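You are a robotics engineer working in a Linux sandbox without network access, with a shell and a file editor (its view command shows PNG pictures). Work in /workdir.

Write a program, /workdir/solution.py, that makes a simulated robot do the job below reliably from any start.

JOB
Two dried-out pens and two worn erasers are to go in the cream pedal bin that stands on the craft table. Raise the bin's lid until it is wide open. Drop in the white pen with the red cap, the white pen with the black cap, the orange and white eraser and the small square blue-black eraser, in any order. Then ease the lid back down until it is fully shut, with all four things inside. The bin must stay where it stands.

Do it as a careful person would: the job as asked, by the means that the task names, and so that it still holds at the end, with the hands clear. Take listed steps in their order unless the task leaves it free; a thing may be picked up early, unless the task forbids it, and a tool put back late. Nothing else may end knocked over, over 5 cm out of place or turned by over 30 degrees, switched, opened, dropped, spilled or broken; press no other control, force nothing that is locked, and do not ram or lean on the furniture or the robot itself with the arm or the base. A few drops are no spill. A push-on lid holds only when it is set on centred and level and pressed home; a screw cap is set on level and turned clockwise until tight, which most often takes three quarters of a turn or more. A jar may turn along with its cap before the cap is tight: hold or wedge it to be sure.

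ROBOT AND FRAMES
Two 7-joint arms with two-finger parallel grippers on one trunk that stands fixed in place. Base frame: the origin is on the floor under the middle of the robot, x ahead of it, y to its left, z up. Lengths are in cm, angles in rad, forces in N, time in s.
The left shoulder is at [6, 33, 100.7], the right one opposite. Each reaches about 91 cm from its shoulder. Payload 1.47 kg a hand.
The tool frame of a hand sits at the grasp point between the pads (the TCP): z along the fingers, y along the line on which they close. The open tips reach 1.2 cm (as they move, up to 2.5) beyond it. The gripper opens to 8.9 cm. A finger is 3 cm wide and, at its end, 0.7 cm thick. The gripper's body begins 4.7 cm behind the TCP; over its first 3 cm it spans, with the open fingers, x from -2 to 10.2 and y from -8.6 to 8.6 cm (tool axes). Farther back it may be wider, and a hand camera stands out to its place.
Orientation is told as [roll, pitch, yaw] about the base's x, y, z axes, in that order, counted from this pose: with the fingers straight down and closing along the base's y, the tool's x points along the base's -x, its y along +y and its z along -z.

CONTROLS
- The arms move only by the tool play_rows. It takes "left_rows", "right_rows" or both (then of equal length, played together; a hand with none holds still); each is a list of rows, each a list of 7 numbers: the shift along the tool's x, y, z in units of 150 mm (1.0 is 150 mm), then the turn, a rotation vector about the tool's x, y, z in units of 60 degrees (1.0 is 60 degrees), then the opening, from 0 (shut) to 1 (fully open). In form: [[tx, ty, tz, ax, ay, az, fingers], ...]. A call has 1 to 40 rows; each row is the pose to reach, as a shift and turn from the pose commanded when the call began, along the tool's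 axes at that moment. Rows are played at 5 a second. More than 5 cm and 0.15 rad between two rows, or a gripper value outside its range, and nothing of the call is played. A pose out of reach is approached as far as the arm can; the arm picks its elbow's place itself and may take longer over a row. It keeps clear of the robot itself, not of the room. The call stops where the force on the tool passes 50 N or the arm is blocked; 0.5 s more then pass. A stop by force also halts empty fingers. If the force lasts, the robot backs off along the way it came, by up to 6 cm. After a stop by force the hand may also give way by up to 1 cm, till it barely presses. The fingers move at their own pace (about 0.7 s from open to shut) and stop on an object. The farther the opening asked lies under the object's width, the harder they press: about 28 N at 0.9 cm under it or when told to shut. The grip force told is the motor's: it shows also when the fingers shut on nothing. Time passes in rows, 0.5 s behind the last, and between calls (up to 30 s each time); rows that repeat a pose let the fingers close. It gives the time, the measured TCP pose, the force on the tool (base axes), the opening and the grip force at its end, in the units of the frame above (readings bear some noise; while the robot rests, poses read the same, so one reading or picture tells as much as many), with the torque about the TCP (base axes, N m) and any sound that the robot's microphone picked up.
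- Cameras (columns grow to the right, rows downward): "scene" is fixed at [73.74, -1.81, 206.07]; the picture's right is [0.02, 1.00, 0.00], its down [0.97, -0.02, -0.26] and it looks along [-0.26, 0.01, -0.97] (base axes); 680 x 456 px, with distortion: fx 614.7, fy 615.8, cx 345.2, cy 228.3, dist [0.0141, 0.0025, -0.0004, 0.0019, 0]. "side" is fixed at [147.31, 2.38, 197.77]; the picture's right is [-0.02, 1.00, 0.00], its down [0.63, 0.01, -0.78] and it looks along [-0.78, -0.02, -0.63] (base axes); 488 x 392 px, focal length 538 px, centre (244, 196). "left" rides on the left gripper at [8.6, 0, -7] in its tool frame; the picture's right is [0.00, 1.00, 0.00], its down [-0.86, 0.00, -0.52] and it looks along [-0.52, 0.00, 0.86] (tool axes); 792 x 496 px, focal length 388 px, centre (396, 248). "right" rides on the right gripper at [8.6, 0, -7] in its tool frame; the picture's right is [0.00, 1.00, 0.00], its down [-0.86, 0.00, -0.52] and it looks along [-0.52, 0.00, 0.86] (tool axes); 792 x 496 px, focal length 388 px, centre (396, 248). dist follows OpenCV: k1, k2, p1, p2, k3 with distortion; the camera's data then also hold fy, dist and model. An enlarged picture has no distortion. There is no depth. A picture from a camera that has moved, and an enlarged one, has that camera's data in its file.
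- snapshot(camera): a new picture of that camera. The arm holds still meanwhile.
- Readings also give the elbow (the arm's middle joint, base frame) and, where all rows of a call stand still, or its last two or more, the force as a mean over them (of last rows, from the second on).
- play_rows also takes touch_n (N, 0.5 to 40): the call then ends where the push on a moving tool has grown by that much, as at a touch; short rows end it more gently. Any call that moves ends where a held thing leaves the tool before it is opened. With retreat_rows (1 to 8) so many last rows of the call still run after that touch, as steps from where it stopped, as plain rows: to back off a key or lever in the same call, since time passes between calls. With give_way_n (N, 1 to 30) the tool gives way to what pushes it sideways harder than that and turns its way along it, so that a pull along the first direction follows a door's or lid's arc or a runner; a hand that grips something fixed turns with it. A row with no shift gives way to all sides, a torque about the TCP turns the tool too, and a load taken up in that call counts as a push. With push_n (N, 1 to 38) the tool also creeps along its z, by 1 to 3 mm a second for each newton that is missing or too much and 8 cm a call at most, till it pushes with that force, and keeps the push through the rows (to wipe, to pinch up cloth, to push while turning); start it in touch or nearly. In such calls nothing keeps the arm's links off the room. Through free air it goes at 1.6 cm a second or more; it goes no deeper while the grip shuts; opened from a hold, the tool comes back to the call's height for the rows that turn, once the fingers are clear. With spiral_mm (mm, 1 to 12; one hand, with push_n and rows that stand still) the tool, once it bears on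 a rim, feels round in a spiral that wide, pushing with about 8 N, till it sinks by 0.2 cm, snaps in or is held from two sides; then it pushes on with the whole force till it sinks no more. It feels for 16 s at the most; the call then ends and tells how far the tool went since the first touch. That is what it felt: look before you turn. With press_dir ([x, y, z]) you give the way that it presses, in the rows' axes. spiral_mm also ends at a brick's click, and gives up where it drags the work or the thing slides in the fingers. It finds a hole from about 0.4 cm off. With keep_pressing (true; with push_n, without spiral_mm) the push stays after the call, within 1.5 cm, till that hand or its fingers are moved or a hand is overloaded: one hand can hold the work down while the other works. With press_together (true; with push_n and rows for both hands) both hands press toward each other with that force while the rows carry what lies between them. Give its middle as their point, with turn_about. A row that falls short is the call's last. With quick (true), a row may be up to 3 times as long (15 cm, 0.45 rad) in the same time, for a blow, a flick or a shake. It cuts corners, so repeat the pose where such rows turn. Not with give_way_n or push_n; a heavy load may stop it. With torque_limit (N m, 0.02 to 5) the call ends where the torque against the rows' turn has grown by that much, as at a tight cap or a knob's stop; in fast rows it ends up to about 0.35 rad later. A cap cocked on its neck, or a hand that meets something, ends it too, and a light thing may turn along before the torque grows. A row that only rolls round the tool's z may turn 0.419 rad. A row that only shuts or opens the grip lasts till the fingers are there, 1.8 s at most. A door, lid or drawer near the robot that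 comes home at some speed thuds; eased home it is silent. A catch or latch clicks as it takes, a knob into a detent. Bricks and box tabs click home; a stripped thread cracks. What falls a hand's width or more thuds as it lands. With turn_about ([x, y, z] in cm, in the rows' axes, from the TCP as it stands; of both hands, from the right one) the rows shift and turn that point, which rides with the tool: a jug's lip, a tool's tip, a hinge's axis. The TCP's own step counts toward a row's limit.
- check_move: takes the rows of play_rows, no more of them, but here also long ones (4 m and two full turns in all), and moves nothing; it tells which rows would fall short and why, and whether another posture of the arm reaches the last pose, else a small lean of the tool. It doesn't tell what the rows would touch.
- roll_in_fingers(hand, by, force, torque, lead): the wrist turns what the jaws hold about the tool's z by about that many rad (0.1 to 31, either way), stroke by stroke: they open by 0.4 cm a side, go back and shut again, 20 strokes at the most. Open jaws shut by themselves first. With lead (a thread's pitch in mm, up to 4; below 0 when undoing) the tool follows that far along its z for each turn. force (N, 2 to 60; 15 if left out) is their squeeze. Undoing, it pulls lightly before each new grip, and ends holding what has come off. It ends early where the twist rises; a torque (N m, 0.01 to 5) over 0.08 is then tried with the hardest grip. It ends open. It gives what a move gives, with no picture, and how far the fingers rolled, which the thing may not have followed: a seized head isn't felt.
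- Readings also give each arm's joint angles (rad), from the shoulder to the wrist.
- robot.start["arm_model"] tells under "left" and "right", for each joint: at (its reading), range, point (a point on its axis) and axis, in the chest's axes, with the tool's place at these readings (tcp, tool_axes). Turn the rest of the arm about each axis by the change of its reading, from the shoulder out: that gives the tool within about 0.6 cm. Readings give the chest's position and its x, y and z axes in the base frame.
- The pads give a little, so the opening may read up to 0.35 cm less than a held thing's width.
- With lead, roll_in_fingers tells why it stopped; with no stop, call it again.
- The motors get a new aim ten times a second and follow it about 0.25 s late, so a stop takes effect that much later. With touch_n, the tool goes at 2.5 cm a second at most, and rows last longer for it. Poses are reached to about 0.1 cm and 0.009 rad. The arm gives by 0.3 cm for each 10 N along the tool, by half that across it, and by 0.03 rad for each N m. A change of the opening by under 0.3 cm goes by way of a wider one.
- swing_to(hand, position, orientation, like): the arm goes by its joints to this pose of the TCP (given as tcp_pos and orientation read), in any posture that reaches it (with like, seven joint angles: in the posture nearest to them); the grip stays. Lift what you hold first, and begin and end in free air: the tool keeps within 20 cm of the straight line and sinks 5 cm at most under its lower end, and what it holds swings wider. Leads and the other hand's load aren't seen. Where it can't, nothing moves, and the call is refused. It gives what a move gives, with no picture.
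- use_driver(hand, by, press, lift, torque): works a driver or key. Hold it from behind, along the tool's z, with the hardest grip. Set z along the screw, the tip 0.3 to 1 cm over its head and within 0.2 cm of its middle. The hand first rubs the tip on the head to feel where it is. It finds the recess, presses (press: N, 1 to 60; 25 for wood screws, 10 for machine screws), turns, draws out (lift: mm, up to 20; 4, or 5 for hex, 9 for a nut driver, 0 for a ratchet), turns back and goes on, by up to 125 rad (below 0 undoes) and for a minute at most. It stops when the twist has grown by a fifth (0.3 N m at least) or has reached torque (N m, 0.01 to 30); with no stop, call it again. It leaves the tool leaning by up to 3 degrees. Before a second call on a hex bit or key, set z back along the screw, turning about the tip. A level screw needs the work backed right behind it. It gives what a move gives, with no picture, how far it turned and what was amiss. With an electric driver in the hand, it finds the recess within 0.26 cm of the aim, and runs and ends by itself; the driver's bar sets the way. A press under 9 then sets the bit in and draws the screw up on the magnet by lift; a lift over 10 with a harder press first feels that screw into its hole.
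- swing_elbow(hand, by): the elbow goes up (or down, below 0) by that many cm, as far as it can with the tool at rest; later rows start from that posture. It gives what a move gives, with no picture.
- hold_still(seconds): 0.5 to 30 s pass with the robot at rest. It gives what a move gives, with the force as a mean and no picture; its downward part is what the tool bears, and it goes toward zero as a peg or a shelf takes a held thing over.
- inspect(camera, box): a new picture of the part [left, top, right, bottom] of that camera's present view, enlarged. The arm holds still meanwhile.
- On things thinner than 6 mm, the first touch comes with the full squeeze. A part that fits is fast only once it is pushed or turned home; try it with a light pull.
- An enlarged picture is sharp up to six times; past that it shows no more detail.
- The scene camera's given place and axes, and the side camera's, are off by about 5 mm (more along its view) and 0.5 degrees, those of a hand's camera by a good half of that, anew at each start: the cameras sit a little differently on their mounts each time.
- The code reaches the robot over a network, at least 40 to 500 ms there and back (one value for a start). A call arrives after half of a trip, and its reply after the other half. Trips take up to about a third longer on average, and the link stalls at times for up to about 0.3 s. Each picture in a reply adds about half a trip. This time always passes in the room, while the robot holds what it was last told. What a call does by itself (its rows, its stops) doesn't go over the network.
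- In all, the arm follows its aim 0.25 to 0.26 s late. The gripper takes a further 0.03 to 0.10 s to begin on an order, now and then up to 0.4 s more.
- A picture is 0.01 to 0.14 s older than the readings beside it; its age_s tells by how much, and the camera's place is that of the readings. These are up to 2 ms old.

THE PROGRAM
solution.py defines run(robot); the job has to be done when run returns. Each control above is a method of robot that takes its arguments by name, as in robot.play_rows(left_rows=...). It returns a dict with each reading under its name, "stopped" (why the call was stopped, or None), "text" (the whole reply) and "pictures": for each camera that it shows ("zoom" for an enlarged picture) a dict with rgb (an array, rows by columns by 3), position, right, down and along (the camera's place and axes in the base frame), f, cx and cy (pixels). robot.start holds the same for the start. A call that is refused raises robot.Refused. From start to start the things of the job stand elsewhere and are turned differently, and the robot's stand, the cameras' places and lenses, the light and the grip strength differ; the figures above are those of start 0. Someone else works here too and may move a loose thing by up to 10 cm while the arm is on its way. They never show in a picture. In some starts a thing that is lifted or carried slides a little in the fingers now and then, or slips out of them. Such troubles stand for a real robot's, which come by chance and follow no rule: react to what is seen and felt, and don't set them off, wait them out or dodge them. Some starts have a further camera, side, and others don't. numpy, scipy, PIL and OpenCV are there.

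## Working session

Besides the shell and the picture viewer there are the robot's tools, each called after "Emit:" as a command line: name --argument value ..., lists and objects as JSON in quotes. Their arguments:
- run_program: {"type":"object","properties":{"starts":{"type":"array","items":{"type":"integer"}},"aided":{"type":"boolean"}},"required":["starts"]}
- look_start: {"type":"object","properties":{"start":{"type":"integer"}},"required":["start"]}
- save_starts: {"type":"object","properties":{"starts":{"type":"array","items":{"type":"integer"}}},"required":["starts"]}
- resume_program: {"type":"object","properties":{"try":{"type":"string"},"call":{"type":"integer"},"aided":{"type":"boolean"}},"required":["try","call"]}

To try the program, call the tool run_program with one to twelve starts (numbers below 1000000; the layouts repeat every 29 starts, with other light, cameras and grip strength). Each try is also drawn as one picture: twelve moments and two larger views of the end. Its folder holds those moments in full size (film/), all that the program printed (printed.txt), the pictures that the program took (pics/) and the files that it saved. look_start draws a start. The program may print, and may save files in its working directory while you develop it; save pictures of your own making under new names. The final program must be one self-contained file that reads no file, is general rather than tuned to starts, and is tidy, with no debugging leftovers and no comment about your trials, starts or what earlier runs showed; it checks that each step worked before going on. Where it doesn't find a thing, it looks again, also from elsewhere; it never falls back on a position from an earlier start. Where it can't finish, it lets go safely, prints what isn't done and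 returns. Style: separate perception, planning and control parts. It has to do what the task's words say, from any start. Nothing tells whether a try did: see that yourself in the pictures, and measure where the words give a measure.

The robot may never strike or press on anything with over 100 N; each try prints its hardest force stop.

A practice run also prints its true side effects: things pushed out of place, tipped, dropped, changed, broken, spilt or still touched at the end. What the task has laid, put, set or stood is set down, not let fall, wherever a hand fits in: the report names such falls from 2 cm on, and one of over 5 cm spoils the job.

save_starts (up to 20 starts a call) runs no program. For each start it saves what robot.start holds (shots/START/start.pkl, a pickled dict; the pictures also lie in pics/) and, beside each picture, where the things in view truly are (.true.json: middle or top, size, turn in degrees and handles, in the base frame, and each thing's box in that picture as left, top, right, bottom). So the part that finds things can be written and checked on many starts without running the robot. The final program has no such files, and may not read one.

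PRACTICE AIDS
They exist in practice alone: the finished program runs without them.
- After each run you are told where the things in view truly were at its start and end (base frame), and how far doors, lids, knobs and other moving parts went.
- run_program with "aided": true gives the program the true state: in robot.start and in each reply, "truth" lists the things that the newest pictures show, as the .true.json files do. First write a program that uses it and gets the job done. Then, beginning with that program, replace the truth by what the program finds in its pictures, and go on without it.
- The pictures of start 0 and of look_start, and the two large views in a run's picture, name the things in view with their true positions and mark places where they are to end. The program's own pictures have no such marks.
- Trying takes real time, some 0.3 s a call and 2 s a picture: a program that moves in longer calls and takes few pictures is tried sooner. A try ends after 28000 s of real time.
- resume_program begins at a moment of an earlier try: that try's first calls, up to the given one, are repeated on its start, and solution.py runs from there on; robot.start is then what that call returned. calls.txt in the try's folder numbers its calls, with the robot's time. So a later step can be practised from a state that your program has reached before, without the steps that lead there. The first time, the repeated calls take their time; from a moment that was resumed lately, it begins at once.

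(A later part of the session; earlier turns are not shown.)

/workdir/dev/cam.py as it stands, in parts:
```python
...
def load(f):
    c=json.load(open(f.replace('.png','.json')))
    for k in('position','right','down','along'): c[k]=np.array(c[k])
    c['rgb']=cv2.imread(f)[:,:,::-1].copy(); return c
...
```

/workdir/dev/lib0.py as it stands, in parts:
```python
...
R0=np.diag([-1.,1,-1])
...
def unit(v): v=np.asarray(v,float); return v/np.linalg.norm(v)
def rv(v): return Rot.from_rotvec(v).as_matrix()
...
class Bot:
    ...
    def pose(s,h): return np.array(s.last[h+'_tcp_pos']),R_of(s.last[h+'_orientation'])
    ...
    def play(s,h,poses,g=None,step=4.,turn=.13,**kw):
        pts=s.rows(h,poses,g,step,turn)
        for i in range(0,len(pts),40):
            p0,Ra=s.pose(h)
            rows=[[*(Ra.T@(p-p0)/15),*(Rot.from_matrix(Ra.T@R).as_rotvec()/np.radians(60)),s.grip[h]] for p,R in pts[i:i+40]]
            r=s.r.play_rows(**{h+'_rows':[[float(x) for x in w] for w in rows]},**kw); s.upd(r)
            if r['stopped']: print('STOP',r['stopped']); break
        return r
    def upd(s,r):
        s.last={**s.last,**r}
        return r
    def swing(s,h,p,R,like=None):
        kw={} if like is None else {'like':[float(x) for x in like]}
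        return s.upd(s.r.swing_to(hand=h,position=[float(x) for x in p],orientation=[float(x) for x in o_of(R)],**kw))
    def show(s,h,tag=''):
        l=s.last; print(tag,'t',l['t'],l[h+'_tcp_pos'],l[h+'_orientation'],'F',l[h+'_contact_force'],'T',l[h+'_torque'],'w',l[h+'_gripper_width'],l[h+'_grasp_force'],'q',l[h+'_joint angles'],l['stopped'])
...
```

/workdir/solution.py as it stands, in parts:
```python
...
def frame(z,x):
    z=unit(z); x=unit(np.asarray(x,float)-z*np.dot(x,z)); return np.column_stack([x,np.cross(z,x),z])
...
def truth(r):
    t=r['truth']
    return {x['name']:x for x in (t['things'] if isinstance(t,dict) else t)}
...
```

View /workdir/view/a.png

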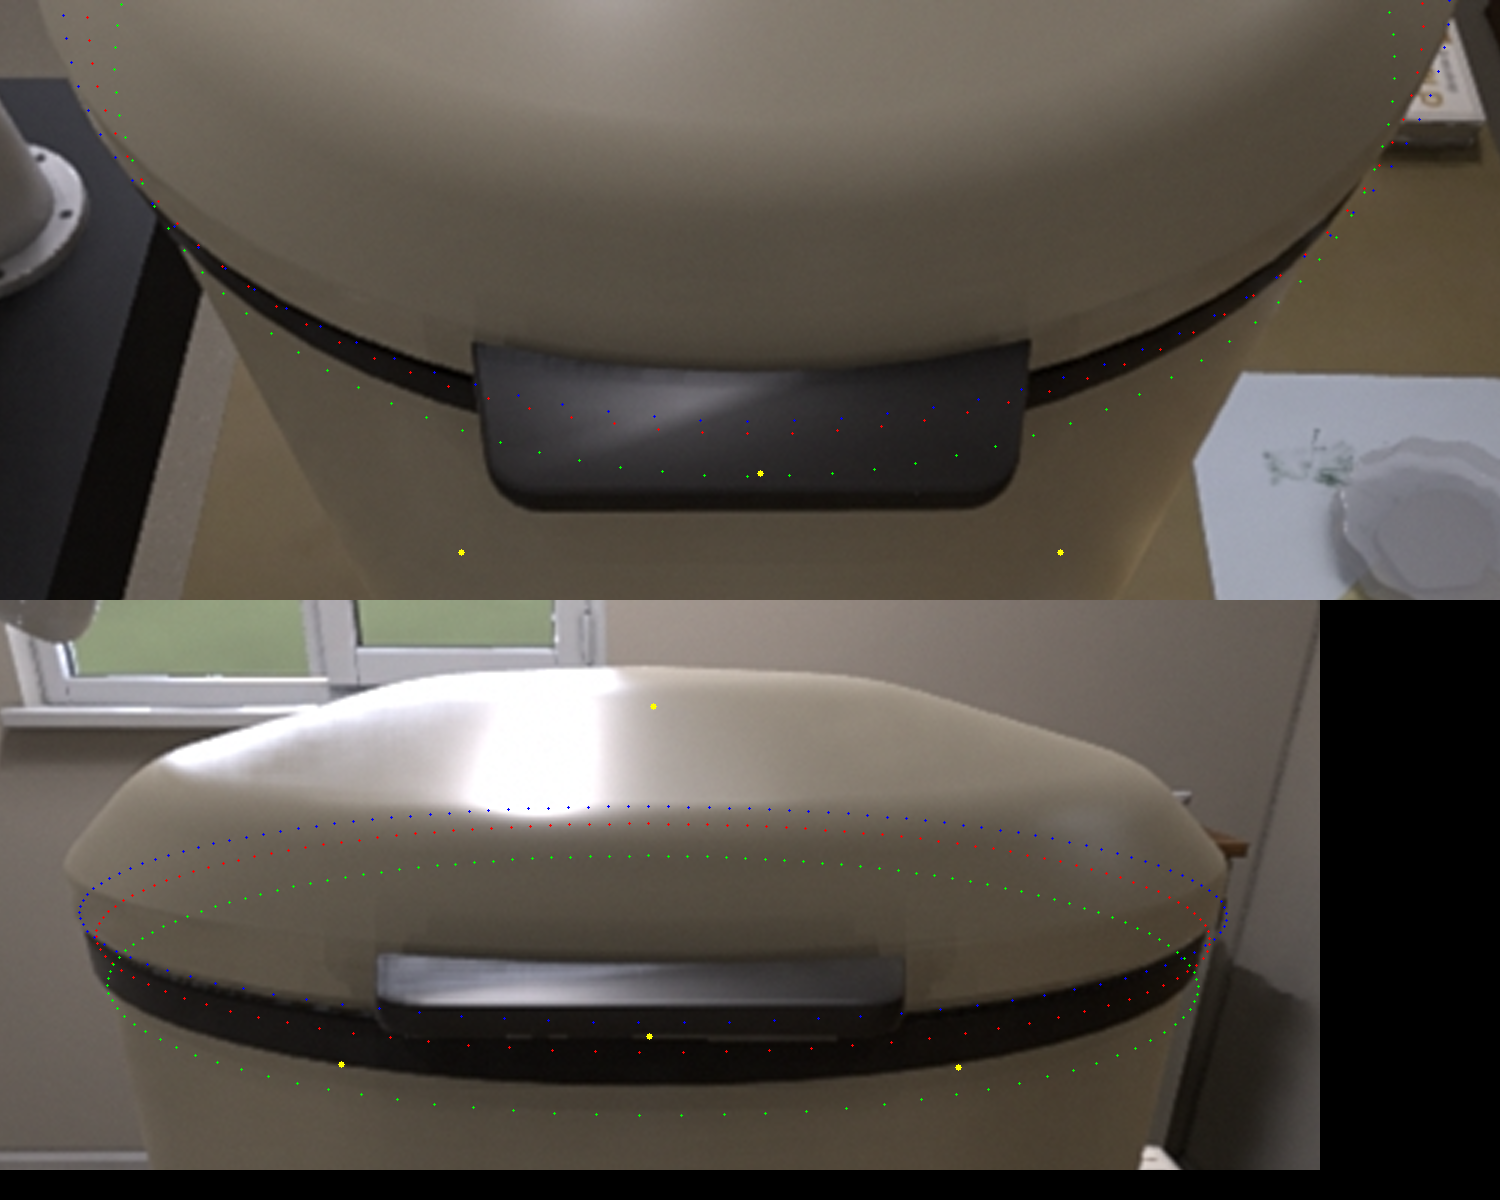

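```bash
cd /workdir; cat > dev/kin0.py <<'E'
def skew(a): return np.array([[0,-a[2],a[1]],[a[2],0,-a[0]],[-a[1],a[0],0]])
class Arm:
    def __init__(s,start,h):
        m=start['arm_model'][h]; c=np.array(start['chest position']); A=np.array(start['chest axes']).T
        s.at=np.array(m['at']); s.lim=np.array(m['range']); s.pt=np.array(m['point'])@A.T+c
        s.ax=np.array([unit(a) for a in m['axis']])@A.T; s.tcp=A@np.array(m['tcp'])+c
        u,_,v=np.linalg.svd(A@np.array(m['tool_axes']).T); s.R=u@v
        s.K=[skew(a) for a in s.ax]; s.K2=[k@k for k in s.K]
    def fk(s,q):
        R=np.eye(3); t=np.zeros(3); P=[];A=[]
        for i in range(7):
            P.append(R@s.pt[i]+t); A.append(R@s.ax[i]); d=q[i]-s.at[i]
            Ri=np.eye(3)+np.sin(d)*s.K[i]+(1-np.cos(d))*s.K2[i]
            t=t+R@(s.pt[i]-Ri@s.pt[i]); R=R@Ri
        return R@s.tcp+t,R@s.R,np.array(P),np.array(A)
    def jac(s,q):
        p,R,P,A=s.fk(q); return p,R,np.vstack([np.cross(A,p-P).T/100,A.T])
    def ik(s,q,p1,R1,n=60,m=.05):
        q=np.array(q,float)
        for _ in range(n):
            p,R,J=s.jac(q); e=np.r_[(p1-p)/100,Rot.from_matrix(R1@R.T).as_rotvec()]
            if np.abs(e).max()<2e-4: return q,True
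            dq=J.T@np.linalg.solve(J@J.T+1e-4*np.eye(6),e); dq*=min(1,.3/np.abs(dq).max())
            q=np.clip(q+dq,s.lim[:,0]+m,s.lim[:,1]-m)
        return q,False
E
cat dev/lib0.py dev/kin0.py > solution.py; cat >> solution.py <<'E'
def run(robot):
    b=Bot(robot); Z=np.array([0,0,1.]); log=[]
    rng=np.random.default_rng(1)
    for H,sg in(('right',-1),('left',1)):
        A=Arm(robot.start,H)
        p0,R_=b.pose(H)
        for k in range(26):
            p=np.array([rng.uniform(30,55),sg*rng.uniform(33,55),rng.uniform(98,135)])
            R=rv(rng.normal(size=3)*[.3,.3,0])@rv([0,0,-rng.uniform(0,1.5)])@R0
            pa,Ra=b.pose(H); qa=b.q(H); t=b.last['t']
            if k%6==5: r=b.play(H,[(pa,Ra)]*15); p,R=pa,Ra
            else: r=b.play(H,[(p,R)],step=4 if k%2 else 2)
            log.append(dict(h=H,pa=pa,Ra=Ra,qa=qa,p=p,R=R,q=b.q(H),pm=b.pose(H)[0],Rm=b.pose(H)[1],dt=b.last['t']-t,text=r['text'],elbow=r[H+'_elbow']))
        r=b.swing(H,p0,R_,like=A.at); print(r['text'][-300:]); b.show(H)
        r=b.upd(robot.swing_elbow(hand=H,by=-6)); print(r['text'][-300:]); b.show(H)
        r=b.swing(H,p0,R_,like=A.at); b.show(H)
    pickle.dump((robot.start['arm_model'],log),open('iklog.pkl','wb'))
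E
```

```text
(no output)
```

Emit:
run_program --starts '[26]'

```text
start 26: the program ran to its end; ended at 144 s after 58 calls; force stops 0; side effects: none; picture: runs/004_start26/film.png
truly, at the start (base frame, cm): pedal bin lid middle [67.1, -1.0, 112.3], turned to -0.0 degrees (shut 0.0, open 94.0); eraser middle [44.2, 11.0, 76.6], turned -80.0 degrees; pedal bin middle [67.0, -1.0, 93.2], turned 93.0 degrees; navy eraser block middle [57.6, -27.4, 76.6], turned -130.0 degrees; black fine liner middle [47.1, -24.7, 76.6], turned 0.0 degrees; red fine liner middle [46.0, 26.4, 76.6], turned 0.0 degrees
truly, at the end (base frame, cm): pedal bin lid middle [67.1, -1.0, 112.3], turned to -0.0 degrees (shut 0.0, open 94.0); eraser middle [44.2, 11.0, 76.6], turned -80.0 degrees; pedal bin middle [67.0, -1.0, 93.2], turned 93.0 degrees; navy eraser block middle [57.6, -27.4, 76.6], turned -130.0 degrees; black fine liner middle [47.1, -24.7, 76.6], turned 0.0 degrees; red fine liner middle [46.0, 26.4, 76.6], turned 0.0 degrees
truly, parts that move: pedal bin lid turns from 0 (shut) to 94 (open) degrees: -0 at the start, -0 to -0 on the way, -0 at the end; heat tool switch slides from 0 (shut) to 8 (open) mm: 0 at the start, 0 to 0 on the way, 0 at the end; stamp cleaner pump slides from 0 (shut) to 6 (open) mm: -0 at the start, -0 to -0 on the way, -0 at the end; stamping platform lid turns from 0 (shut) to 115 (open) degrees: -0.2 at the start, -0.2 to -0.2 on the way, -0.2 at the end
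2, -1.0]
right_torque: [-0.02, -0.01, 0.01]
right_gripper_width: 8.87
right_grasp_force: 0.0
right_joint angles: [1.04, -0.702, -0.492, 1.733, -0.344, 2.018, -2.648]
right_elbow: [0.38, -47.5, 126.21]
chest position: [0.0, -0.0, 100.69]
chest axes: [[1.0, 0.0, 0.0], [0.0, 1.0, 0.0], [0.0, 0.0, 1.0]]
 t 77.2 [32.72, -33.0, 122.96] [0.005, -0.005, 0.0] F [0.7, 0.2, -1.0] T [-0.02, -0.01, 0.01] w 8.87 0.0 q [1.04, -0.702, -0.492, 1.733, -0.344, 2.018, -2.648] None
orque: [-0.01, 0.06, -0.01]
right_gripper_width: 8.87
right_grasp_force: 0.0
right_joint angles: [1.726, -0.997, -0.553, 1.669, -0.623, 2.283, -2.18]
right_elbow: [12.18, -54.2, 120.37]
chest position: [0.03, -0.0, 100.69]
chest axes: [[1.0, 0.0002, -0.0001], [-0.0002, 1.0, 0.0], [0.0001, 0.0, 1.0]]
 t 78.8 [32.76, -32.98, 122.97] [0.005, -0.002, -0.002] F [0.2, 0.4, -0.8] T [-0.01, 0.06, -0.01] w 8.87 0.0 q [1.726, -0.997, -0.553, 1.669, -0.623, 2.283, -2.18] None
 t 80.5 [32.76, -33.03, 122.92] [-0.003, 0.003, 0.002] F [0.2, 0.1, -0.3] T [-0.01, 0.0, 0.01] w 8.87 0.0 q [1.042, -0.691, -0.496, 1.728, -0.346, 2.023, -2.651] None
-0.2]
right_torque: [0.02, -0.03, -0.02]
right_gripper_width: 8.87
right_grasp_force: 0.1
right_joint angles: [1.042, -0.693, -0.494, 1.73, -0.346, 2.023, -2.649]
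right_elbow: [0.38, -47.41, 126.23]
chest position: [0.01, -0.01, 100.69]
chest axes: [[1.0, 0.0, 0.0], [0.0, 1.0, 0.0], [0.0, 0.0, 1.0]]
 t 140.8 [32.68, 32.98, 122.94] [0.002, 0.0, 0.002] F [-1.1, -0.8, -0.4] T [0.0, 0.03, -0.03] w 8.89 0.1 q [1.485, -0.876, -0.569, 1.696, -0.525, 2.168, -2.36] None
_torque: [-0.02, 0.01, 0.0]
right_gripper_width: 8.87
right_grasp_force: 0.0
right_joint angles: [1.042, -0.693, -0.494, 1.73, -0.346, 2.023, -2.649]
right_elbow: [0.38, -47.41, 126.23]
chest position: [0.02, -0.0, 100.69]
chest axes: [[1.0, -0.0002, -0.0001], [0.0002, 1.0, 0.0], [0.0001, 0.0, 1.0]]
 t 142.3 [32.7, 33.03, 122.91] [-0.002, 0.0, 0.0] F [-0.9, -0.6, -0.1] T [0.06, -0.01, -0.02] w 8.89 0.1 q [2.068, -1.155, -0.463, 1.62, -0.744, 2.492, -1.904] None
 t 143.8 [32.68, 33.03, 122.95] [0.002, -0.002, 0.001] F [0.1, 0.2, 0.1] T [0.03, 0.05, 0.02] w 8.89 0.1 q [1.487, -0.88, -0.567, 1.696, -0.529, 2.169, -2.358] None
```

```bash
cd /workdir; cat dev/lib0.py dev/kin0.py > dev/l0.py; cat > dev/ik1.py <<'E'
import sys; sys.path.insert(0,'dev')
from l0 import *
np.set_printoptions(precision=2,suppress=True,linewidth=160)
am,log=pickle.load(open('runs/004_start26/iklog.pkl','rb'))
st={'arm_model':am,'chest position':[0,0,100.7],'chest axes':np.eye(3)}
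for e in log:
    A=Arm(st,e['h']); q=e['qa'].copy(); w=Rot.from_matrix(e['Ra'].T@e['Rm']).as_rotvec()
    for k in range(1,31): q,ok=A.ik(q,e['pa']+(e['pm']-e['pa'])*k/30,e['Ra']@rv(w*k/30),m=0)
    p,R,P,_=A.fk(e['q'])
    J=A.jac(e['q'])[2]; n=np.linalg.svd(J)[2][-1]; n*=np.sign(n[0])
    print(e['h'][0],'%.1f'%e['dt'],e['q'],'drift %.2f'%(n@(e['q']-q)),'n',n,'fkerr %.2f'%np.linalg.norm(p-e['pm']),'short %.1f'%np.linalg.norm(e['p']-e['pm']), 'del %.1f'%np.linalg.norm(P[3]-A.fk(q)[2][3]))
E
python3 dev/ik1.py
```

```text
r 4.0 [ 0.72 -0.17 -0.93  1.98 -0.56  1.5  -1.97] drift -0.05 n [ 0.73 -0.15 -0.63 -0.02 -0.15  0.1   0.13] fkerr 0.06 short 0.2 del 0.3
r 1.7 [ 0.76 -0.45 -0.93  2.19 -0.36  1.41 -1.96] drift 0.03 n [ 0.64 -0.36 -0.45 -0.03 -0.35  0.15  0.34] fkerr 0.05 short 0.1 del 0.4
r 1.5 [ 0.55 -0.92 -0.6   2.51 -0.61  1.26 -1.78] drift 0.01 n [ 0.6  -0.31 -0.33 -0.06 -0.43  0.31  0.39] fkerr 0.04 short 0.1 del 0.2
r 2.6 [ 0.6  -0.76 -0.11  1.95 -1.07  1.68 -2.5 ] drift -0.02 n [ 0.76 -0.05 -0.26 -0.05 -0.36  0.43  0.2 ] fkerr 0.06 short 0.2 del 0.2
r 3.5 [ 0.78 -1.07 -0.99  1.81 -0.2   1.71 -2.31] drift 0.01 n [ 0.41 -0.54  0.18 -0.03 -0.48  0.12  0.51] fkerr 0.07 short 0.1 del 0.1
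r 3.7 [ 0.78 -1.07 -0.99  1.81 -0.2   1.71 -2.31] drift 0.00 n [ 0.41 -0.54  0.18 -0.03 -0.48  0.12  0.51] fkerr 0.07 short 0.0 del 0.0
r 3.1 [ 1.92 -0.36 -1.47  0.93 -0.47  2.23 -2.75] drift 0.10 n [ 0.16 -0.41  0.58 -0.07 -0.55  0.2   0.36] fkerr 0.05 short 0.2 del 0.8
r 1.2 [ 2.69 -0.55 -1.96  0.4  -0.98  2.5  -3.06] drift 0.03 n [ 0.13 -0.17  0.6  -0.24 -0.71  0.19  0.  ] fkerr 0.03 short 4.8 del 0.0
r 2.1 [ 2.13 -0.41 -1.71  0.84 -0.95  2.08 -2.31] drift -0.13 n [ 0.07  0.3  -0.7   0.05  0.57 -0.25 -0.15] fkerr 0.03 short 0.1 del 0.7
r 2.0 [ 1.32 -0.51 -1.3   1.73 -0.62  1.63 -1.64] drift -0.04 n [ 0.36 -0.58  0.1  -0.06 -0.51  0.34  0.38] fkerr 0.06 short 0.2 del 0.6
r 3.5 [ 1.28 -0.27 -0.96  1.07 -0.59  2.45 -2.18] drift -0.03 n [ 0.79 -0.28 -0.25 -0.07 -0.3   0.2   0.33] fkerr 0.10 short 0.2 del 0.3
r 3.8 [ 1.28 -0.27 -0.96  1.07 -0.59  2.45 -2.18] drift -0.00 n [ 0.79 -0.28 -0.25 -0.07 -0.3   0.2   0.32] fkerr 0.04 short 0.1 del 0.0
r 2.7 [ 0.7   0.43 -1.2   0.7   0.28  2.17 -2.39] drift -0.01 n [ 0.18  0.23 -0.78 -0.04  0.49  0.08 -0.23] fkerr 0.05 short 0.1 del 0.0
r 2.6 [ 1.11 -0.79 -0.99  2.26 -0.6   1.74 -1.8 ] drift 0.01 n [ 0.52 -0.54 -0.2  -0.06 -0.32  0.34  0.43] fkerr 0.05 short 0.3 del 0.1
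r 3.3 [ 1.28 -0.33 -1.18  1.35 -0.54  2.16 -2.01] drift -0.01 n [ 0.64 -0.46 -0.07 -0.06 -0.39  0.25  0.39] fkerr 0.02 short 0.1 del 0.0
r 2.6 [ 1.58 -0.55 -1.28  1.9  -0.74  2.1  -2.67] drift 0.01 n [ 0.39 -0.63  0.03 -0.08 -0.29  0.42  0.42] fkerr 0.03 short 0.3 del 0.1
r 2.8 [ 1.06 -0.66 -0.83  1.47 -0.53  2.08 -2.08] drift -0.01 n [ 0.64 -0.41  0.01 -0.06 -0.4   0.28  0.43] fkerr 0.03 short 0.2 del 0.2
r 3.7 [ 1.06 -0.66 -0.83  1.47 -0.53  2.08 -2.08] drift 0.00 n [ 0.64 -0.41  0.01 -0.06 -0.4   0.28  0.43] fkerr 0.01 short 0.1 del 0.0
r 2.8 [ 0.73 -0.95 -0.37  2.41 -0.6   1.63 -1.22] drift -0.01 n [ 0.7  -0.2  -0.32 -0.06 -0.32  0.32  0.4 ] fkerr 0.04 short 0.2 del 0.1
r 3.0 [ 1.51 -0.21 -1.51  1.2  -0.48  1.83 -2.55] drift 0.13 n [ 0.2  -0.49  0.43 -0.05 -0.59  0.22  0.36] fkerr 0.09 short 0.2 del 1.4
r 4.3 [ 0.81 -1.07 -0.67  2.33 -0.61  1.73 -2.37] drift -0.02 n [ 0.61 -0.41 -0.16 -0.06 -0.33  0.36  0.44] fkerr 0.07 short 0.2 del 0.4
r 3.1 [ 0.98  0.09 -1.09  1.81 -0.29  1.5  -1.94] drift 0.02 n [ 0.66  0.11 -0.73  0.01  0.11 -0.04 -0.1 ] fkerr 0.03 short 0.2 del 0.1
r 3.2 [ 0.93 -0.47 -1.01  1.99 -0.51  1.92 -2.54] drift -0.00 n [ 0.64 -0.45 -0.34 -0.05 -0.26  0.24  0.38] fkerr 0.04 short 0.2 del 0.1
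r 3.8 [ 0.93 -0.47 -1.01  1.99 -0.51  1.92 -2.54] drift 0.00 n [ 0.64 -0.45 -0.34 -0.05 -0.26  0.24  0.38] fkerr 0.05 short 0.0 del 0.1
r 3.0 [ 0.89 -0.6  -0.76  1.47 -0.66  2.04 -2.68] drift 0.02 n [ 0.69 -0.35 -0.07 -0.07 -0.41  0.31  0.35] fkerr 0.03 short 0.2 del 0.2
r 2.2 [ 0.96 -0.72 -0.7   1.97 -0.26  1.51 -2.16] drift -0.01 n [ 0.65 -0.35 -0.24 -0.03 -0.44  0.14  0.42] fkerr 0.04 short 0.2 del 0.1
l 3.9 [ 1.83 -1.64 -1.02  1.48 -0.71  2.72 -3.06] drift -0.01 n [ 0.3  -0.44  0.47 -0.12 -0.01  0.34  0.61] fkerr 0.05 short 1.9 del 0.1
l 2.4 [ 2.18 -1.64 -0.46  1.6  -1.49  2.7  -3.06] drift 0.03 n [ 0.48 -0.23  0.51 -0.02 -0.46  0.49  0.06] fkerr 0.06 short 4.3 del 0.4
l 2.1 [ 2.3  -1.57 -0.67  1.95 -1.23  2.72 -2.84] drift -0.10 n [ 0.51 -0.39  0.36 -0.08 -0.17  0.56  0.32] fkerr 0.04 short 0.2 del 1.7
l 2.2 [ 2.16 -1.3  -0.52  1.4  -1.7   2.51 -2.85] drift 0.00 n [ 0.42 -0.24  0.42  0.02 -0.61  0.45 -0.07] fkerr 0.08 short 0.4 del 0.1
l 1.6 [ 2.23 -1.01 -0.73  1.09 -1.6   2.4  -3.06] drift -0.15 n [ 0.35 -0.27  0.46  0.   -0.66  0.39 -0.01] fkerr 0.05 short 1.2 del 1.2
l 3.7 [ 2.23 -1.01 -0.73  1.1  -1.6   2.4  -3.06] drift 0.04 n [ 0.35 -0.27  0.46  0.   -0.66  0.39 -0.01] fkerr 0.08 short 0.1 del 0.4
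l 3.3 [ 2.3  -2.02 -0.35  2.04 -1.57  2.56 -3.06] drift 0.35 n [ 0.56 -0.19  0.53  0.   -0.35  0.5  -0.  ] fkerr 0.03 short 0.1 del 5.2
l 0.9 [ 2.3  -2.02 -0.36  2.04 -1.57  2.56 -3.06] drift 0.00 n [ 0.56 -0.19  0.53  0.   -0.35  0.5  -0.  ] fkerr 0.03 short 34.5 del 0.0
l 2.7 [ 2.14 -1.83 -0.13  2.31 -0.93  2.46 -2.17] drift -0.00 n [ 0.67 -0.06  0.33 -0.09 -0.03  0.49  0.44] fkerr 0.02 short 0.1 del 0.1
l 1.6 [ 2.26 -1.41 -0.14  1.82 -1.23  2.5  -2.63] drift 0.00 n [ 0.64 -0.07  0.33 -0.06 -0.31  0.56  0.25] fkerr 0.04 short 0.1 del 0.0
l 2.6 [ 2.29 -1.59 -0.47  1.9  -1.49  2.56 -2.81] drift 0.01 n [ 0.54 -0.27  0.4  -0.02 -0.4   0.56  0.06] fkerr 0.03 short 0.1 del 0.1
l 3.7 [ 2.29 -1.59 -0.47  1.9  -1.49  2.56 -2.81] drift -0.00 n [ 0.54 -0.27  0.4  -0.02 -0.4   0.56  0.06] fkerr 0.02 short 0.0 del 0.0
l 1.1 [ 2.25 -1.6  -0.49  1.82 -1.52  2.55 -3.06] drift -0.03 n [ 0.52 -0.27  0.43 -0.01 -0.43  0.54  0.04] fkerr 0.05 short 11.8 del 0.4
l 2.1 [ 2.51 -1.14 -0.52  0.7  -0.99  2.76 -2.79] drift -0.03 n [ 0.3  -0.11  0.66 -0.11 -0.56  0.28  0.25] fkerr 0.04 short 10.1 del 0.1
l 1.7 [ 2.29 -1.09 -0.75  0.91 -0.76  2.73 -3.06] drift -0.47 n [ 0.37 -0.26  0.58 -0.13 -0.37  0.31  0.46] fkerr 0.02 short 11.2 del 3.6
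l 1.1 [ 2.26 -1.35 -0.52  1.27 -1.06  2.73 -3.06] drift -0.01 n [ 0.47 -0.23  0.53 -0.11 -0.33  0.43  0.38] fkerr 0.04 short 15.2 del 0.2
l 0.9 [ 2.27 -1.35 -0.52  1.26 -1.06  2.73 -3.06] drift -0.02 n [ 0.46 -0.23  0.53 -0.11 -0.33  0.43  0.38] fkerr 0.05 short 14.2 del 0.2
l 3.8 [ 2.27 -1.35 -0.52  1.26 -1.06  2.73 -3.06] drift -0.02 n [ 0.46 -0.23  0.53 -0.11 -0.33  0.43  0.38] fkerr 0.05 short 0.0 del 0.2
l 0.9 [ 2.27 -1.35 -0.52  1.26 -1.06  2.73 -3.06] drift -0.02 n [ 0.46 -0.23  0.53 -0.11 -0.33  0.43  0.38] fkerr 0.05 short 5.8 del 0.2
l 2.3 [ 1.98 -1.78 -0.78  2.13 -1.25  2.24 -2.12] drift -0.10 n [ 0.48 -0.44  0.38 -0.05 -0.27  0.56  0.19] fkerr 0.06 short 0.2 del 1.7
l 3.1 [ 2.07 -1.4  -0.37  1.8  -1.05  2.32 -2.45] drift -0.01 n [ 0.61 -0.22  0.33 -0.07 -0.31  0.52  0.31] fkerr 0.02 short 0.2 del 0.2
l 1.9 [ 2.01 -1.5  -0.71  1.41 -1.2   2.62 -2.69] drift -0.00 n [ 0.41 -0.33  0.54 -0.07 -0.39  0.46  0.25] fkerr 0.09 short 0.1 del 0.0
l 1.5 [ 2.12 -1.59 -0.61  1.45 -1.48  2.68 -3.06] drift 0.04 n [ 0.41 -0.28  0.54 -0.02 -0.5   0.47  0.07] fkerr 0.03 short 2.9 del 0.5
l 3.7 [ 2.12 -1.59 -0.61  1.45 -1.48  2.68 -3.06] drift -0.16 n [ 0.41 -0.28  0.54 -0.02 -0.5   0.47  0.07] fkerr 0.04 short 0.1 del 1.8
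l 2.1 [ 2.17 -1.67 -0.64  2.04 -1.36  2.68 -2.85] drift -0.00 n [ 0.52 -0.37  0.39 -0.05 -0.26  0.58  0.19] fkerr 0.01 short 0.1 del 0.0
l 1.4 [ 1.98 -1.88 -0.49  2.34 -1.37  2.71 -3.06] drift -0.04 n [ 0.6  -0.3   0.38 -0.05 -0.15  0.59  0.19] fkerr 0.03 short 9.3 del 0.6
```

```bash
cd /workdir; cat dev/l0.py > solution.py; cat >> solution.py <<'E'
def run(robot):
    b=Bot(robot); T=truth(robot.start); L=T['pedal bin lid']
    h=np.array(L['handles'][0]); pv=np.array(L['pivot']); u=h-pv; u[2]=0; u=unit(u); Z=np.array([0,0,1.]); v=np.cross(Z,u); ax=np.cross(u,Z)
    H='right'; A=Arm(robot.start,H)
    R=frame([1,0,0],u); p=h+u*0.9-R[:,2]*3
    def at(a): Q=rv(ax*np.radians(a)); return pv+Q@(p-pv),Q@R
    rng=np.random.default_rng(0); best=None
    pre=p-R[:,2]*6+u*3
    for k in range(40):
        q0,ok=A.ik(rng.uniform(A.lim[:,0],A.lim[:,1]),pre,R)
        if not ok: continue
        q=q0; m=9; el=200
        for a in range(0,97,4):
            q,ok=A.ik(q,*at(a))
            if not ok: break
            m=min(m,(q-A.lim[:,0]).min(),(A.lim[:,1]-q).min()); el=min(el,A.fk(q)[2][3][2])
        if ok and el>100:
            c=np.abs(q0-A.at).sum()-10*min(m,.4)
            if best is None or c<best[0]: best=(c,q0,m)
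    print(best)
    b.swing(H,pre,R,like=best[1]); b.show(H)
    g=lambda w: w/8.87
    b.play(H,[(pre,R)]*4,g=g(3.))
    robot.snapshot(camera=H)
    b.play(H,[(p,R)]); b.play(H,[(p,R)]*3,g=g(1.5)); b.upd(robot.hold_still(seconds=2)); b.show(H,'in')
    robot.snapshot(camera=H)
    now=lambda: truth(robot.snapshot(camera='scene'))['pedal bin lid']['now']
    cur=0
    def go(a):
        nonlocal cur
        b.play(H,[at(x) for x in np.linspace(cur,a,int(abs(a-cur)/3)+2)[1:]]); cur=a
        b.upd(robot.hold_still(seconds=2)); b.show(H,'a=%g lid=%s'%(a,now()))
    for a in (5,20,45): go(a)
    b.play(H,[at(cur)]*3,g=g(5)); b.upd(robot.hold_still(seconds=2)); print('opened',now()); b.play(H,[at(cur)]*3,g=g(1.5))
    for a in (65,75): go(a)
    b.play(H,[at(cur)]*3,g=g(5)); b.upd(robot.hold_still(seconds=2)); print('opened',now()); b.play(H,[at(cur)]*3,g=g(1.5))
    for a in (80,84,88,91,94,95.5): go(a)
    b.play(H,[at(cur)]*3,g=g(7)); b.upd(robot.hold_still(seconds=10)); print('opened',now()); robot.snapshot(camera='side');b.play(H,[at(94)]*3,g=g(1.5))
    cur=94
    for a in (88,84,80,70,45,10,3,0,-1.5,-2): go(a)
E
```

```text
(no output)
```

Emit:
run_program --starts '[4]' --aided true

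```text
start 4: the program crashed; ended at 1 s after 1 calls; force stops 0; side effects: none; picture: runs/005_start4/film.png
truly, at the start (base frame, cm): pedal bin lid middle [51.1, -0.5, 112.3], turned to -0.0 degrees (shut 0.0, open 94.0); eraser middle [41.4, 34.3, 76.6], turned 127.0 degrees; pedal bin middle [51.1, -0.4, 93.2], turned 0.0 degrees; navy eraser block middle [42.6, -19.9, 76.6], turned -39.0 degrees; black fine liner middle [32.1, -24.7, 76.6], turned 0.0 degrees; red fine liner middle [31.0, 26.4, 76.6], turned 0.0 degrees
truly, at the end (base frame, cm): pedal bin lid middle [51.1, -0.5, 112.3], turned to -0.0 degrees (shut 0.0, open 94.0); eraser middle [41.4, 34.3, 76.6], turned 127.0 degrees; pedal bin middle [51.1, -0.4, 93.2], turned 0.0 degrees; navy eraser block middle [42.6, -19.9, 76.6], turned -39.0 degrees; black fine liner middle [32.1, -24.7, 76.6], turned 0.0 degrees; red fine liner middle [31.0, 26.4, 76.6], turned 0.0 degrees
truly, parts that move: pedal bin lid turns from 0 (shut) to 94 (open) degrees: -0 at the start, -0 to -0 on the way, -0 at the end
(np.float64(10.458907865060327), array([-0.50364335, -1.35250256,  0.96973096,  3.07738995, -0.25361506,
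       -0.48272508,  2.74175343]), np.float64(0.2548352414573838))
Traceback (most recent call last):
  File "solution.py", line 90, in run
    b.swing(H,pre,R,like=best[1]); b.show(H)
    ~~~~~~~^^^^^^^^^^^^^^^^^^^^^^
  File "solution.py", line 39, in swing
    return s.upd(s.r.swing_to(hand=h,position=[float(x) for x in p],orientation=[float(x) for x in o_of(R)],**kw))
                 ~~~~~~~~~~~~^^^^^^^^^^^^^^^^^^^^^^^^^^^^^^^^^^^^^^^^^^^^^^^^^^^^^^^^^^^^^^^^^^^^^^^^^^^^^^^^^^^^
Refused: it found no way there; nothing moved
```

```bash
cd /workdir; python3 - <<'E'
s=open('solution.py').read()
s=s.replace("R=frame([1,0,0],u); p=","R=frame(v*np.sign(v[0])-u*0.5,u); p=").replace("p=h+u*0.9-R[:,2]*3","p=h+u*0.2-v*np.sign(v[0])*2.5-R[:,2]*1.2")
s=s.replace("rng=np.random.default_rng(0); best=None","rng=np.random.default_rng(0); best=[]")
s=s.replace("if best is None or c<best[0]: best=(c,q0,m)","best.append((c,q0,m))").replace("for k in range(40):\n        q0","for k in range(80):\n        q0")
s=s.replace("    print(best)\n    b.swing(H,pre,R,like=best[1]); b.show(H)","""    best.sort(key=lambda x:x[0])
    for c,q0,m in best:
        try: b.swing(H,pre,R,like=q0); print('ok',q0.round(2)); break
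        except robot.Refused as e: print(q0.round(2),e)
    b.show(H)""")
open('solution.py','w').write(s)
E
sed -n '/^def run/,$p' solution.py | head -30
```

```text
def run(robot):
    b=Bot(robot); T=truth(robot.start); L=T['pedal bin lid']
    h=np.array(L['handles'][0]); pv=np.array(L['pivot']); u=h-pv; u[2]=0; u=unit(u); Z=np.array([0,0,1.]); v=np.cross(Z,u); ax=np.cross(u,Z)
    H='right'; A=Arm(robot.start,H)
    R=frame(v*np.sign(v[0])-u*0.5,u); p=h+u*0.2-v*np.sign(v[0])*2.5-R[:,2]*1.2
    def at(a): Q=rv(ax*np.radians(a)); return pv+Q@(p-pv),Q@R
    rng=np.random.default_rng(0); best=[]
    pre=p-R[:,2]*6+u*3
    for k in range(80):
        q0,ok=A.ik(rng.uniform(A.lim[:,0],A.lim[:,1]),pre,R)
        if not ok: continue
        q=q0; m=9; el=200
        for a in range(0,97,4):
            q,ok=A.ik(q,*at(a))
            if not ok: break
            m=min(m,(q-A.lim[:,0]).min(),(A.lim[:,1]-q).min()); el=min(el,A.fk(q)[2][3][2])
        if ok and el>100:
            c=np.abs(q0-A.at).sum()-10*min(m,.4)
            best.append((c,q0,m))
    best.sort(key=lambda x:x[0])
    for c,q0,m in best:
        try: b.swing(H,pre,R,like=q0); print('ok',q0.round(2)); break
        except robot.Refused as e: print(q0.round(2),e)
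    b.show(H)
    g=lambda w: w/8.87
    b.play(H,[(pre,R)]*4,g=g(3.))
    robot.snapshot(camera=H)
    b.play(H,[(p,R)]); b.play(H,[(p,R)]*3,g=g(1.5)); b.upd(robot.hold_still(seconds=2)); b.show(H,'in')
    robot.snapshot(camera=H)
    now=lambda: truth(robot.snapshot(camera='scene'))['pedal bin lid']['now']
```

Emit:
run_program --starts '[27]' --aided true

```text
start 27: the program ran to its end; ended at 124 s after 82 calls; force stops 0; side effects: bin lid is still touched; picture: runs/006_start27/film.png
truly, at the start (base frame, cm): pedal bin lid middle [58.9, 2.7, 112.3], turned to -0.0 degrees (shut 0.0, open 94.0); eraser middle [50.6, 28.5, 76.6], turned -15.0 degrees; pedal bin middle [58.9, 2.8, 93.2], turned -3.0 degrees; navy eraser block middle [36.6, -7.1, 76.6], turned -4.0 degrees; black fine liner middle [42.1, -19.7, 76.6], turned 0.0 degrees; red fine liner middle [41.0, 31.4, 76.6], turned 0.0 degrees
truly, at the end (base frame, cm): pedal bin lid middle [58.9, 2.8, 112.3], turned to -0.0 degrees (shut 0.0, open 94.0); eraser middle [50.6, 28.5, 76.6], turned -15.0 degrees; pedal bin middle [58.9, 2.9, 93.2], turned -4.0 degrees; navy eraser block middle [36.6, -7.1, 76.6], turned -4.0 degrees; black fine liner middle [42.1, -19.7, 76.6], turned 0.0 degrees; red fine liner middle [41.0, 31.4, 76.6], turned 0.0 degrees; pedal middle [57.9, -12.1, 79.9], turned to -0.0 degrees (shut 0.0, open 6.0); black fine liner cap middle [42.2, -14.3, 76.6], turned 0.0 degrees; pearl sticker sheet middle [79.9, -0.7, 76.0], turned -100.0 degrees
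truly, parts that move: pedal bin lid turns from 0 (shut) to 94 (open) degrees: -0 at the start, -0 to 55.1 on the way, -0 at the end; pedal turns from 0 (shut) to 6 (open) degrees: -0 at the start, -0 to -0 on the way, -0 at the end
 [-0.977, 0.838, 2.246] F [-0.4, -1.9, 1.3] T [-0.04, -0.02, -0.04] w 1.57 0.1 q [-2.028, -0.738, 1.347, 0.447, -2.08, -1.223, -2.328] None
a=91 lid=55.0 t 61.0 [55.24, 0.72, 133.48] [-0.977, 0.838, 2.246] F [-0.1, -1.8, 1.0] T [-0.06, -0.01, -0.04] w 1.57 0.3 q [-2.028, -0.738, 1.347, 0.447, -2.08, -1.223, -2.328] None
a=94 lid=55.0 t 64.8 [55.24, 0.72, 133.48] [-0.977, 0.838, 2.246] F [-0.3, -1.3, 2.1] T [-0.03, -0.01, -0.05] w 1.57 0.6 q [-2.028, -0.738, 1.347, 0.447, -2.08, -1.223, -2.328] None
a=95.5 lid=55.0 t 68.6 [55.24, 0.72, 133.48] [-0.977, 0.838, 2.246] F [-0.5, -2.5, 0.8] T [0.0, 0.03, 0.02] w 1.57 0.5 q [-2.028, -0.738, 1.347, 0.447, -2.08, -1.223, -2.328] None
opened 48.8
a=88 lid=55.0 t 85.9 [55.28, 0.71, 133.49] [-0.977, 0.839, 2.245] F [0.4, -1.5, 1.6] T [0.02, 0.0, -0.03] w 1.52 0.2 q [-2.03, -0.74, 1.339, 0.445, -2.072, -1.225, -2.332] None
a=84 lid=55.0 t 89.7 [55.28, 0.71, 133.49] [-0.977, 0.839, 2.245] F [-0.4, -1.6, 2.0] T [0.02, -0.04, -0.02] w 1.52 0.2 q [-2.03, -0.74, 1.339, 0.445, -2.072, -1.225, -2.332] None
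a=80 lid=55.0 t 93.6 [55.28, 0.71, 133.49] [-0.977, 0.839, 2.245] F [0.5, -1.7, 0.5] T [-0.03, -0.04, -0.03] w 1.52 0.1 q [-2.03, -0.74, 1.339, 0.445, -2.072, -1.225, -2.332] None
a=70 lid=55.0 t 97.4 [55.28, 0.71, 133.48] [-0.977, 0.839, 2.245] F [0.6, -2.3, 2.0] T [-0.01, -0.01, 0.0] w 1.52 0.4 q [-2.03, -0.74, 1.339, 0.445, -2.072, -1.225, -2.332] None
a=45 lid=55.0 t 101.3 [55.28, 0.71, 133.48] [-0.977, 0.839, 2.245] F [-0.9, -1.7, 1.3] T [-0.03, 0.01, 0.0] w 1.52 0.1 q [-2.03, -0.74, 1.339, 0.445, -2.072, -1.225, -2.332] None
a=10 lid=8.5 t 107.7 [54.74, -11.15, 115.89] [-1.488, 0.157, 1.981] F [1.7, -2.3, -0.6] T [-0.06, 0.02, -0.07] w 1.56 0.2 q [0.726, -0.377, -0.295, 2.292, -2.923, 0.288, -2.04] None
a=3 lid=1.1 t 111.9 [54.55, -11.52, 112.38] [-1.546, 0.044, 1.969] F [0.1, -5.2, -0.8] T [-0.06, 0.01, -0.13] w 1.56 1.0 q [0.82, -0.382, -0.386, 2.424, -2.997, 0.485, -1.881] None
a=0 lid=-0.0 t 116.0 [54.44, -11.18, 111.31] [-1.576, 0.0, 1.981] F [0.3, -0.4, -0.6] T [-0.01, -0.01, 0.02] w 1.52 0.1 q [0.845, -0.374, -0.405, 2.464, -3.042, 0.564, -1.801] None
a=-1.5 lid=-0.0 t 119.8 [54.45, -11.44, 110.76] [-1.592, -0.022, 1.976] F [0.6, 1.1, 3.6] T [-0.01, -0.08, 0.03] w 1.6 1.7 q [0.848, -0.368, -0.412, 2.489, -3.049, 0.609, -1.77] None
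a=-2 lid=-0.0 t 123.6 [54.46, -11.38, 110.68] [-1.6, -0.035, 1.963] F [-2.6, -1.8, 9.9] T [0.02, -0.23, -0.08] w 1.76 5.3 q [0.846, -0.361, -0.407, 2.496, -3.026, 0.632, -1.772] None
```

```bash
cd /workdir; cut -c1-220 runs/006_start27/printed.txt | head -24
```

```text
 t 0.0 [32.69, -33.0, 122.94] [0.0, 0.0, 0.0] F [0.0, 0.9, 0.2] T [0.0, -0.03, -0.02] w 8.86 0.1 q [1.054, -0.702, -0.497, 1.73, -0.349, 2.025, -2.639] None
in t 11.9 [54.45, -11.34, 111.06] [-1.571, 0.0, 1.981] F [-0.1, -0.5, 0.2] T [0.01, 0.01, -0.01] w 1.48 0.6 q [1.618, -0.838, -1.119, 2.506, -2.829, 0.689, -2.564] None
a=5 lid=3.2 t 16.0 [54.48, -11.44, 113.32] [-1.532, 0.079, 1.97] F [0.4, -2.9, -0.9] T [-0.07, 0.04, -0.04] w 1.53 0.5 q [1.543, -0.768, -1.025, 2.45, -2.695, 0.597, -2.672] None
a=20 lid=19.2 t 20.9 [54.59, -9.67, 120.42] [-1.409, 0.309, 1.997] F [-1.2, -3.5, 0.2] T [-0.1, 0.02, -0.06] w 1.45 0.4 q [1.143, -0.473, -0.663, 2.217, -2.238, 0.25, -3.035] None
a=45 lid=43.1 t 26.3 [54.91, -3.61, 130.1] [-1.149, 0.679, 2.13] F [-0.7, -3.0, 2.6] T [-0.05, -0.02, -0.03] w 1.45 0.8 q [-1.269, -0.602, 1.147, 1.398, -2.218, -0.742, -2.623] None
opened 40.1
a=65 lid=55.1 t 36.5 [55.28, 0.75, 133.51] [-0.979, 0.838, 2.245] F [-0.1, 0.1, -0.4] T [-0.02, 0.0, -0.03] w 1.54 0.0 q [-2.014, -0.738, 1.339, 0.468, -2.079, -1.216, -2.339] None
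a=75 lid=55.1 t 40.2 [55.28, 0.75, 133.51] [-0.979, 0.838, 2.245] F [-1.0, -0.2, 0.3] T [0.0, 0.07, -0.04] w 1.54 0.4 q [-2.014, -0.738, 1.339, 0.468, -2.079, -1.216, -2.339] None
opened 51.0
a=80 lid=55.0 t 49.5 [55.24, 0.71, 133.49] [-0.977, 0.838, 2.246] F [-0.7, -2.3, 2.9] T [-0.05, -0.02, -0.03] w 1.57 0.4 q [-2.028, -0.738, 1.347, 0.447, -2.08, -1.223, -2.328] None
a=84 lid=55.0 t 53.3 [55.24, 0.71, 133.48] [-0.977, 0.838, 2.246] F [-1.0, -1.4, 1.9] T [-0.07, 0.01, -0.05] w 1.57 0.6 q [-2.028, -0.738, 1.347, 0.447, -2.08, -1.223, -2.328] None
a=88 lid=55.0 t 57.1 [55.24, 0.72, 133.48] [-0.977, 0.838, 2.246] F [-0.4, -1.9, 1.3] T [-0.04, -0.02, -0.04] w 1.57 0.1 q [-2.028, -0.738, 1.347, 0.447, -2.08, -1.223, -2.328] None
a=91 lid=55.0 t 61.0 [55.24, 0.72, 133.48] [-0.977, 0.838, 2.246] F [-0.1, -1.8, 1.0] T [-0.06, -0.01, -0.04] w 1.57 0.3 q [-2.028, -0.738, 1.347, 0.447, -2.08, -1.223, -2.328] None
a=94 lid=55.0 t 64.8 [55.24, 0.72, 133.48] [-0.977, 0.838, 2.246] F [-0.3, -1.3, 2.1] T [-0.03, -0.01, -0.05] w 1.57 0.6 q [-2.028, -0.738, 1.347, 0.447, -2.08, -1.223, -2.328] None
a=95.5 lid=55.0 t 68.6 [55.24, 0.72, 133.48] [-0.977, 0.838, 2.246] F [-0.5, -2.5, 0.8] T [0.0, 0.03, 0.02] w 1.57 0.5 q [-2.028, -0.738, 1.347, 0.447, -2.08, -1.223, -2.328] None
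opened 48.8
a=88 lid=55.0 t 85.9 [55.28, 0.71, 133.49] [-0.977, 0.839, 2.245] F [0.4, -1.5, 1.6] T [0.02, 0.0, -0.03] w 1.52 0.2 q [-2.03, -0.74, 1.339, 0.445, -2.072, -1.225, -2.332] None
a=84 lid=55.0 t 89.7 [55.28, 0.71, 133.49] [-0.977, 0.839, 2.245] F [-0.4, -1.6, 2.0] T [0.02, -0.04, -0.02] w 1.52 0.2 q [-2.03, -0.74, 1.339, 0.445, -2.072, -1.225, -2.332] None
a=80 lid=55.0 t 93.6 [55.28, 0.71, 133.49] [-0.977, 0.839, 2.245] F [0.5, -1.7, 0.5] T [-0.03, -0.04, -0.03] w 1.52 0.1 q [-2.03, -0.74, 1.339, 0.445, -2.072, -1.225, -2.332] None
a=70 lid=55.0 t 97.4 [55.28, 0.71, 133.48] [-0.977, 0.839, 2.245] F [0.6, -2.3, 2.0] T [-0.01, -0.01, 0.0] w 1.52 0.4 q [-2.03, -0.74, 1.339, 0.445, -2.072, -1.225, -2.332] None
a=45 lid=55.0 t 101.3 [55.28, 0.71, 133.48] [-0.977, 0.839, 2.245] F [-0.9, -1.7, 1.3] T [-0.03, 0.01, 0.0] w 1.52 0.1 q [-2.03, -0.74, 1.339, 0.445, -2.072, -1.225, -2.332] None
a=10 lid=8.5 t 107.7 [54.74, -11.15, 115.89] [-1.488, 0.157, 1.981] F [1.7, -2.3, -0.6] T [-0.06, 0.02, -0.07] w 1.56 0.2 q [0.726, -0.377, -0.295, 2.292, -2.923, 0.288, -2.04] None
a=3 lid=1.1 t 111.9 [54.55, -11.52, 112.38] [-1.546, 0.044, 1.969] F [0.1, -5.2, -0.8] T [-0.06, 0.01, -0.13] w 1.56 1.0 q [0.82, -0.382, -0.386, 2.424, -2.997, 0.485, -1.881] None
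a=0 lid=-0.0 t 116.0 [54.44, -11.18, 111.31] [-1.576, 0.0, 1.981] F [0.3, -0.4, -0.6] T [-0.01, -0.01, 0.02] w 1.52 0.1 q [0.845, -0.374, -0.405, 2.464, -3.042, 0.564, -1.801] None
```

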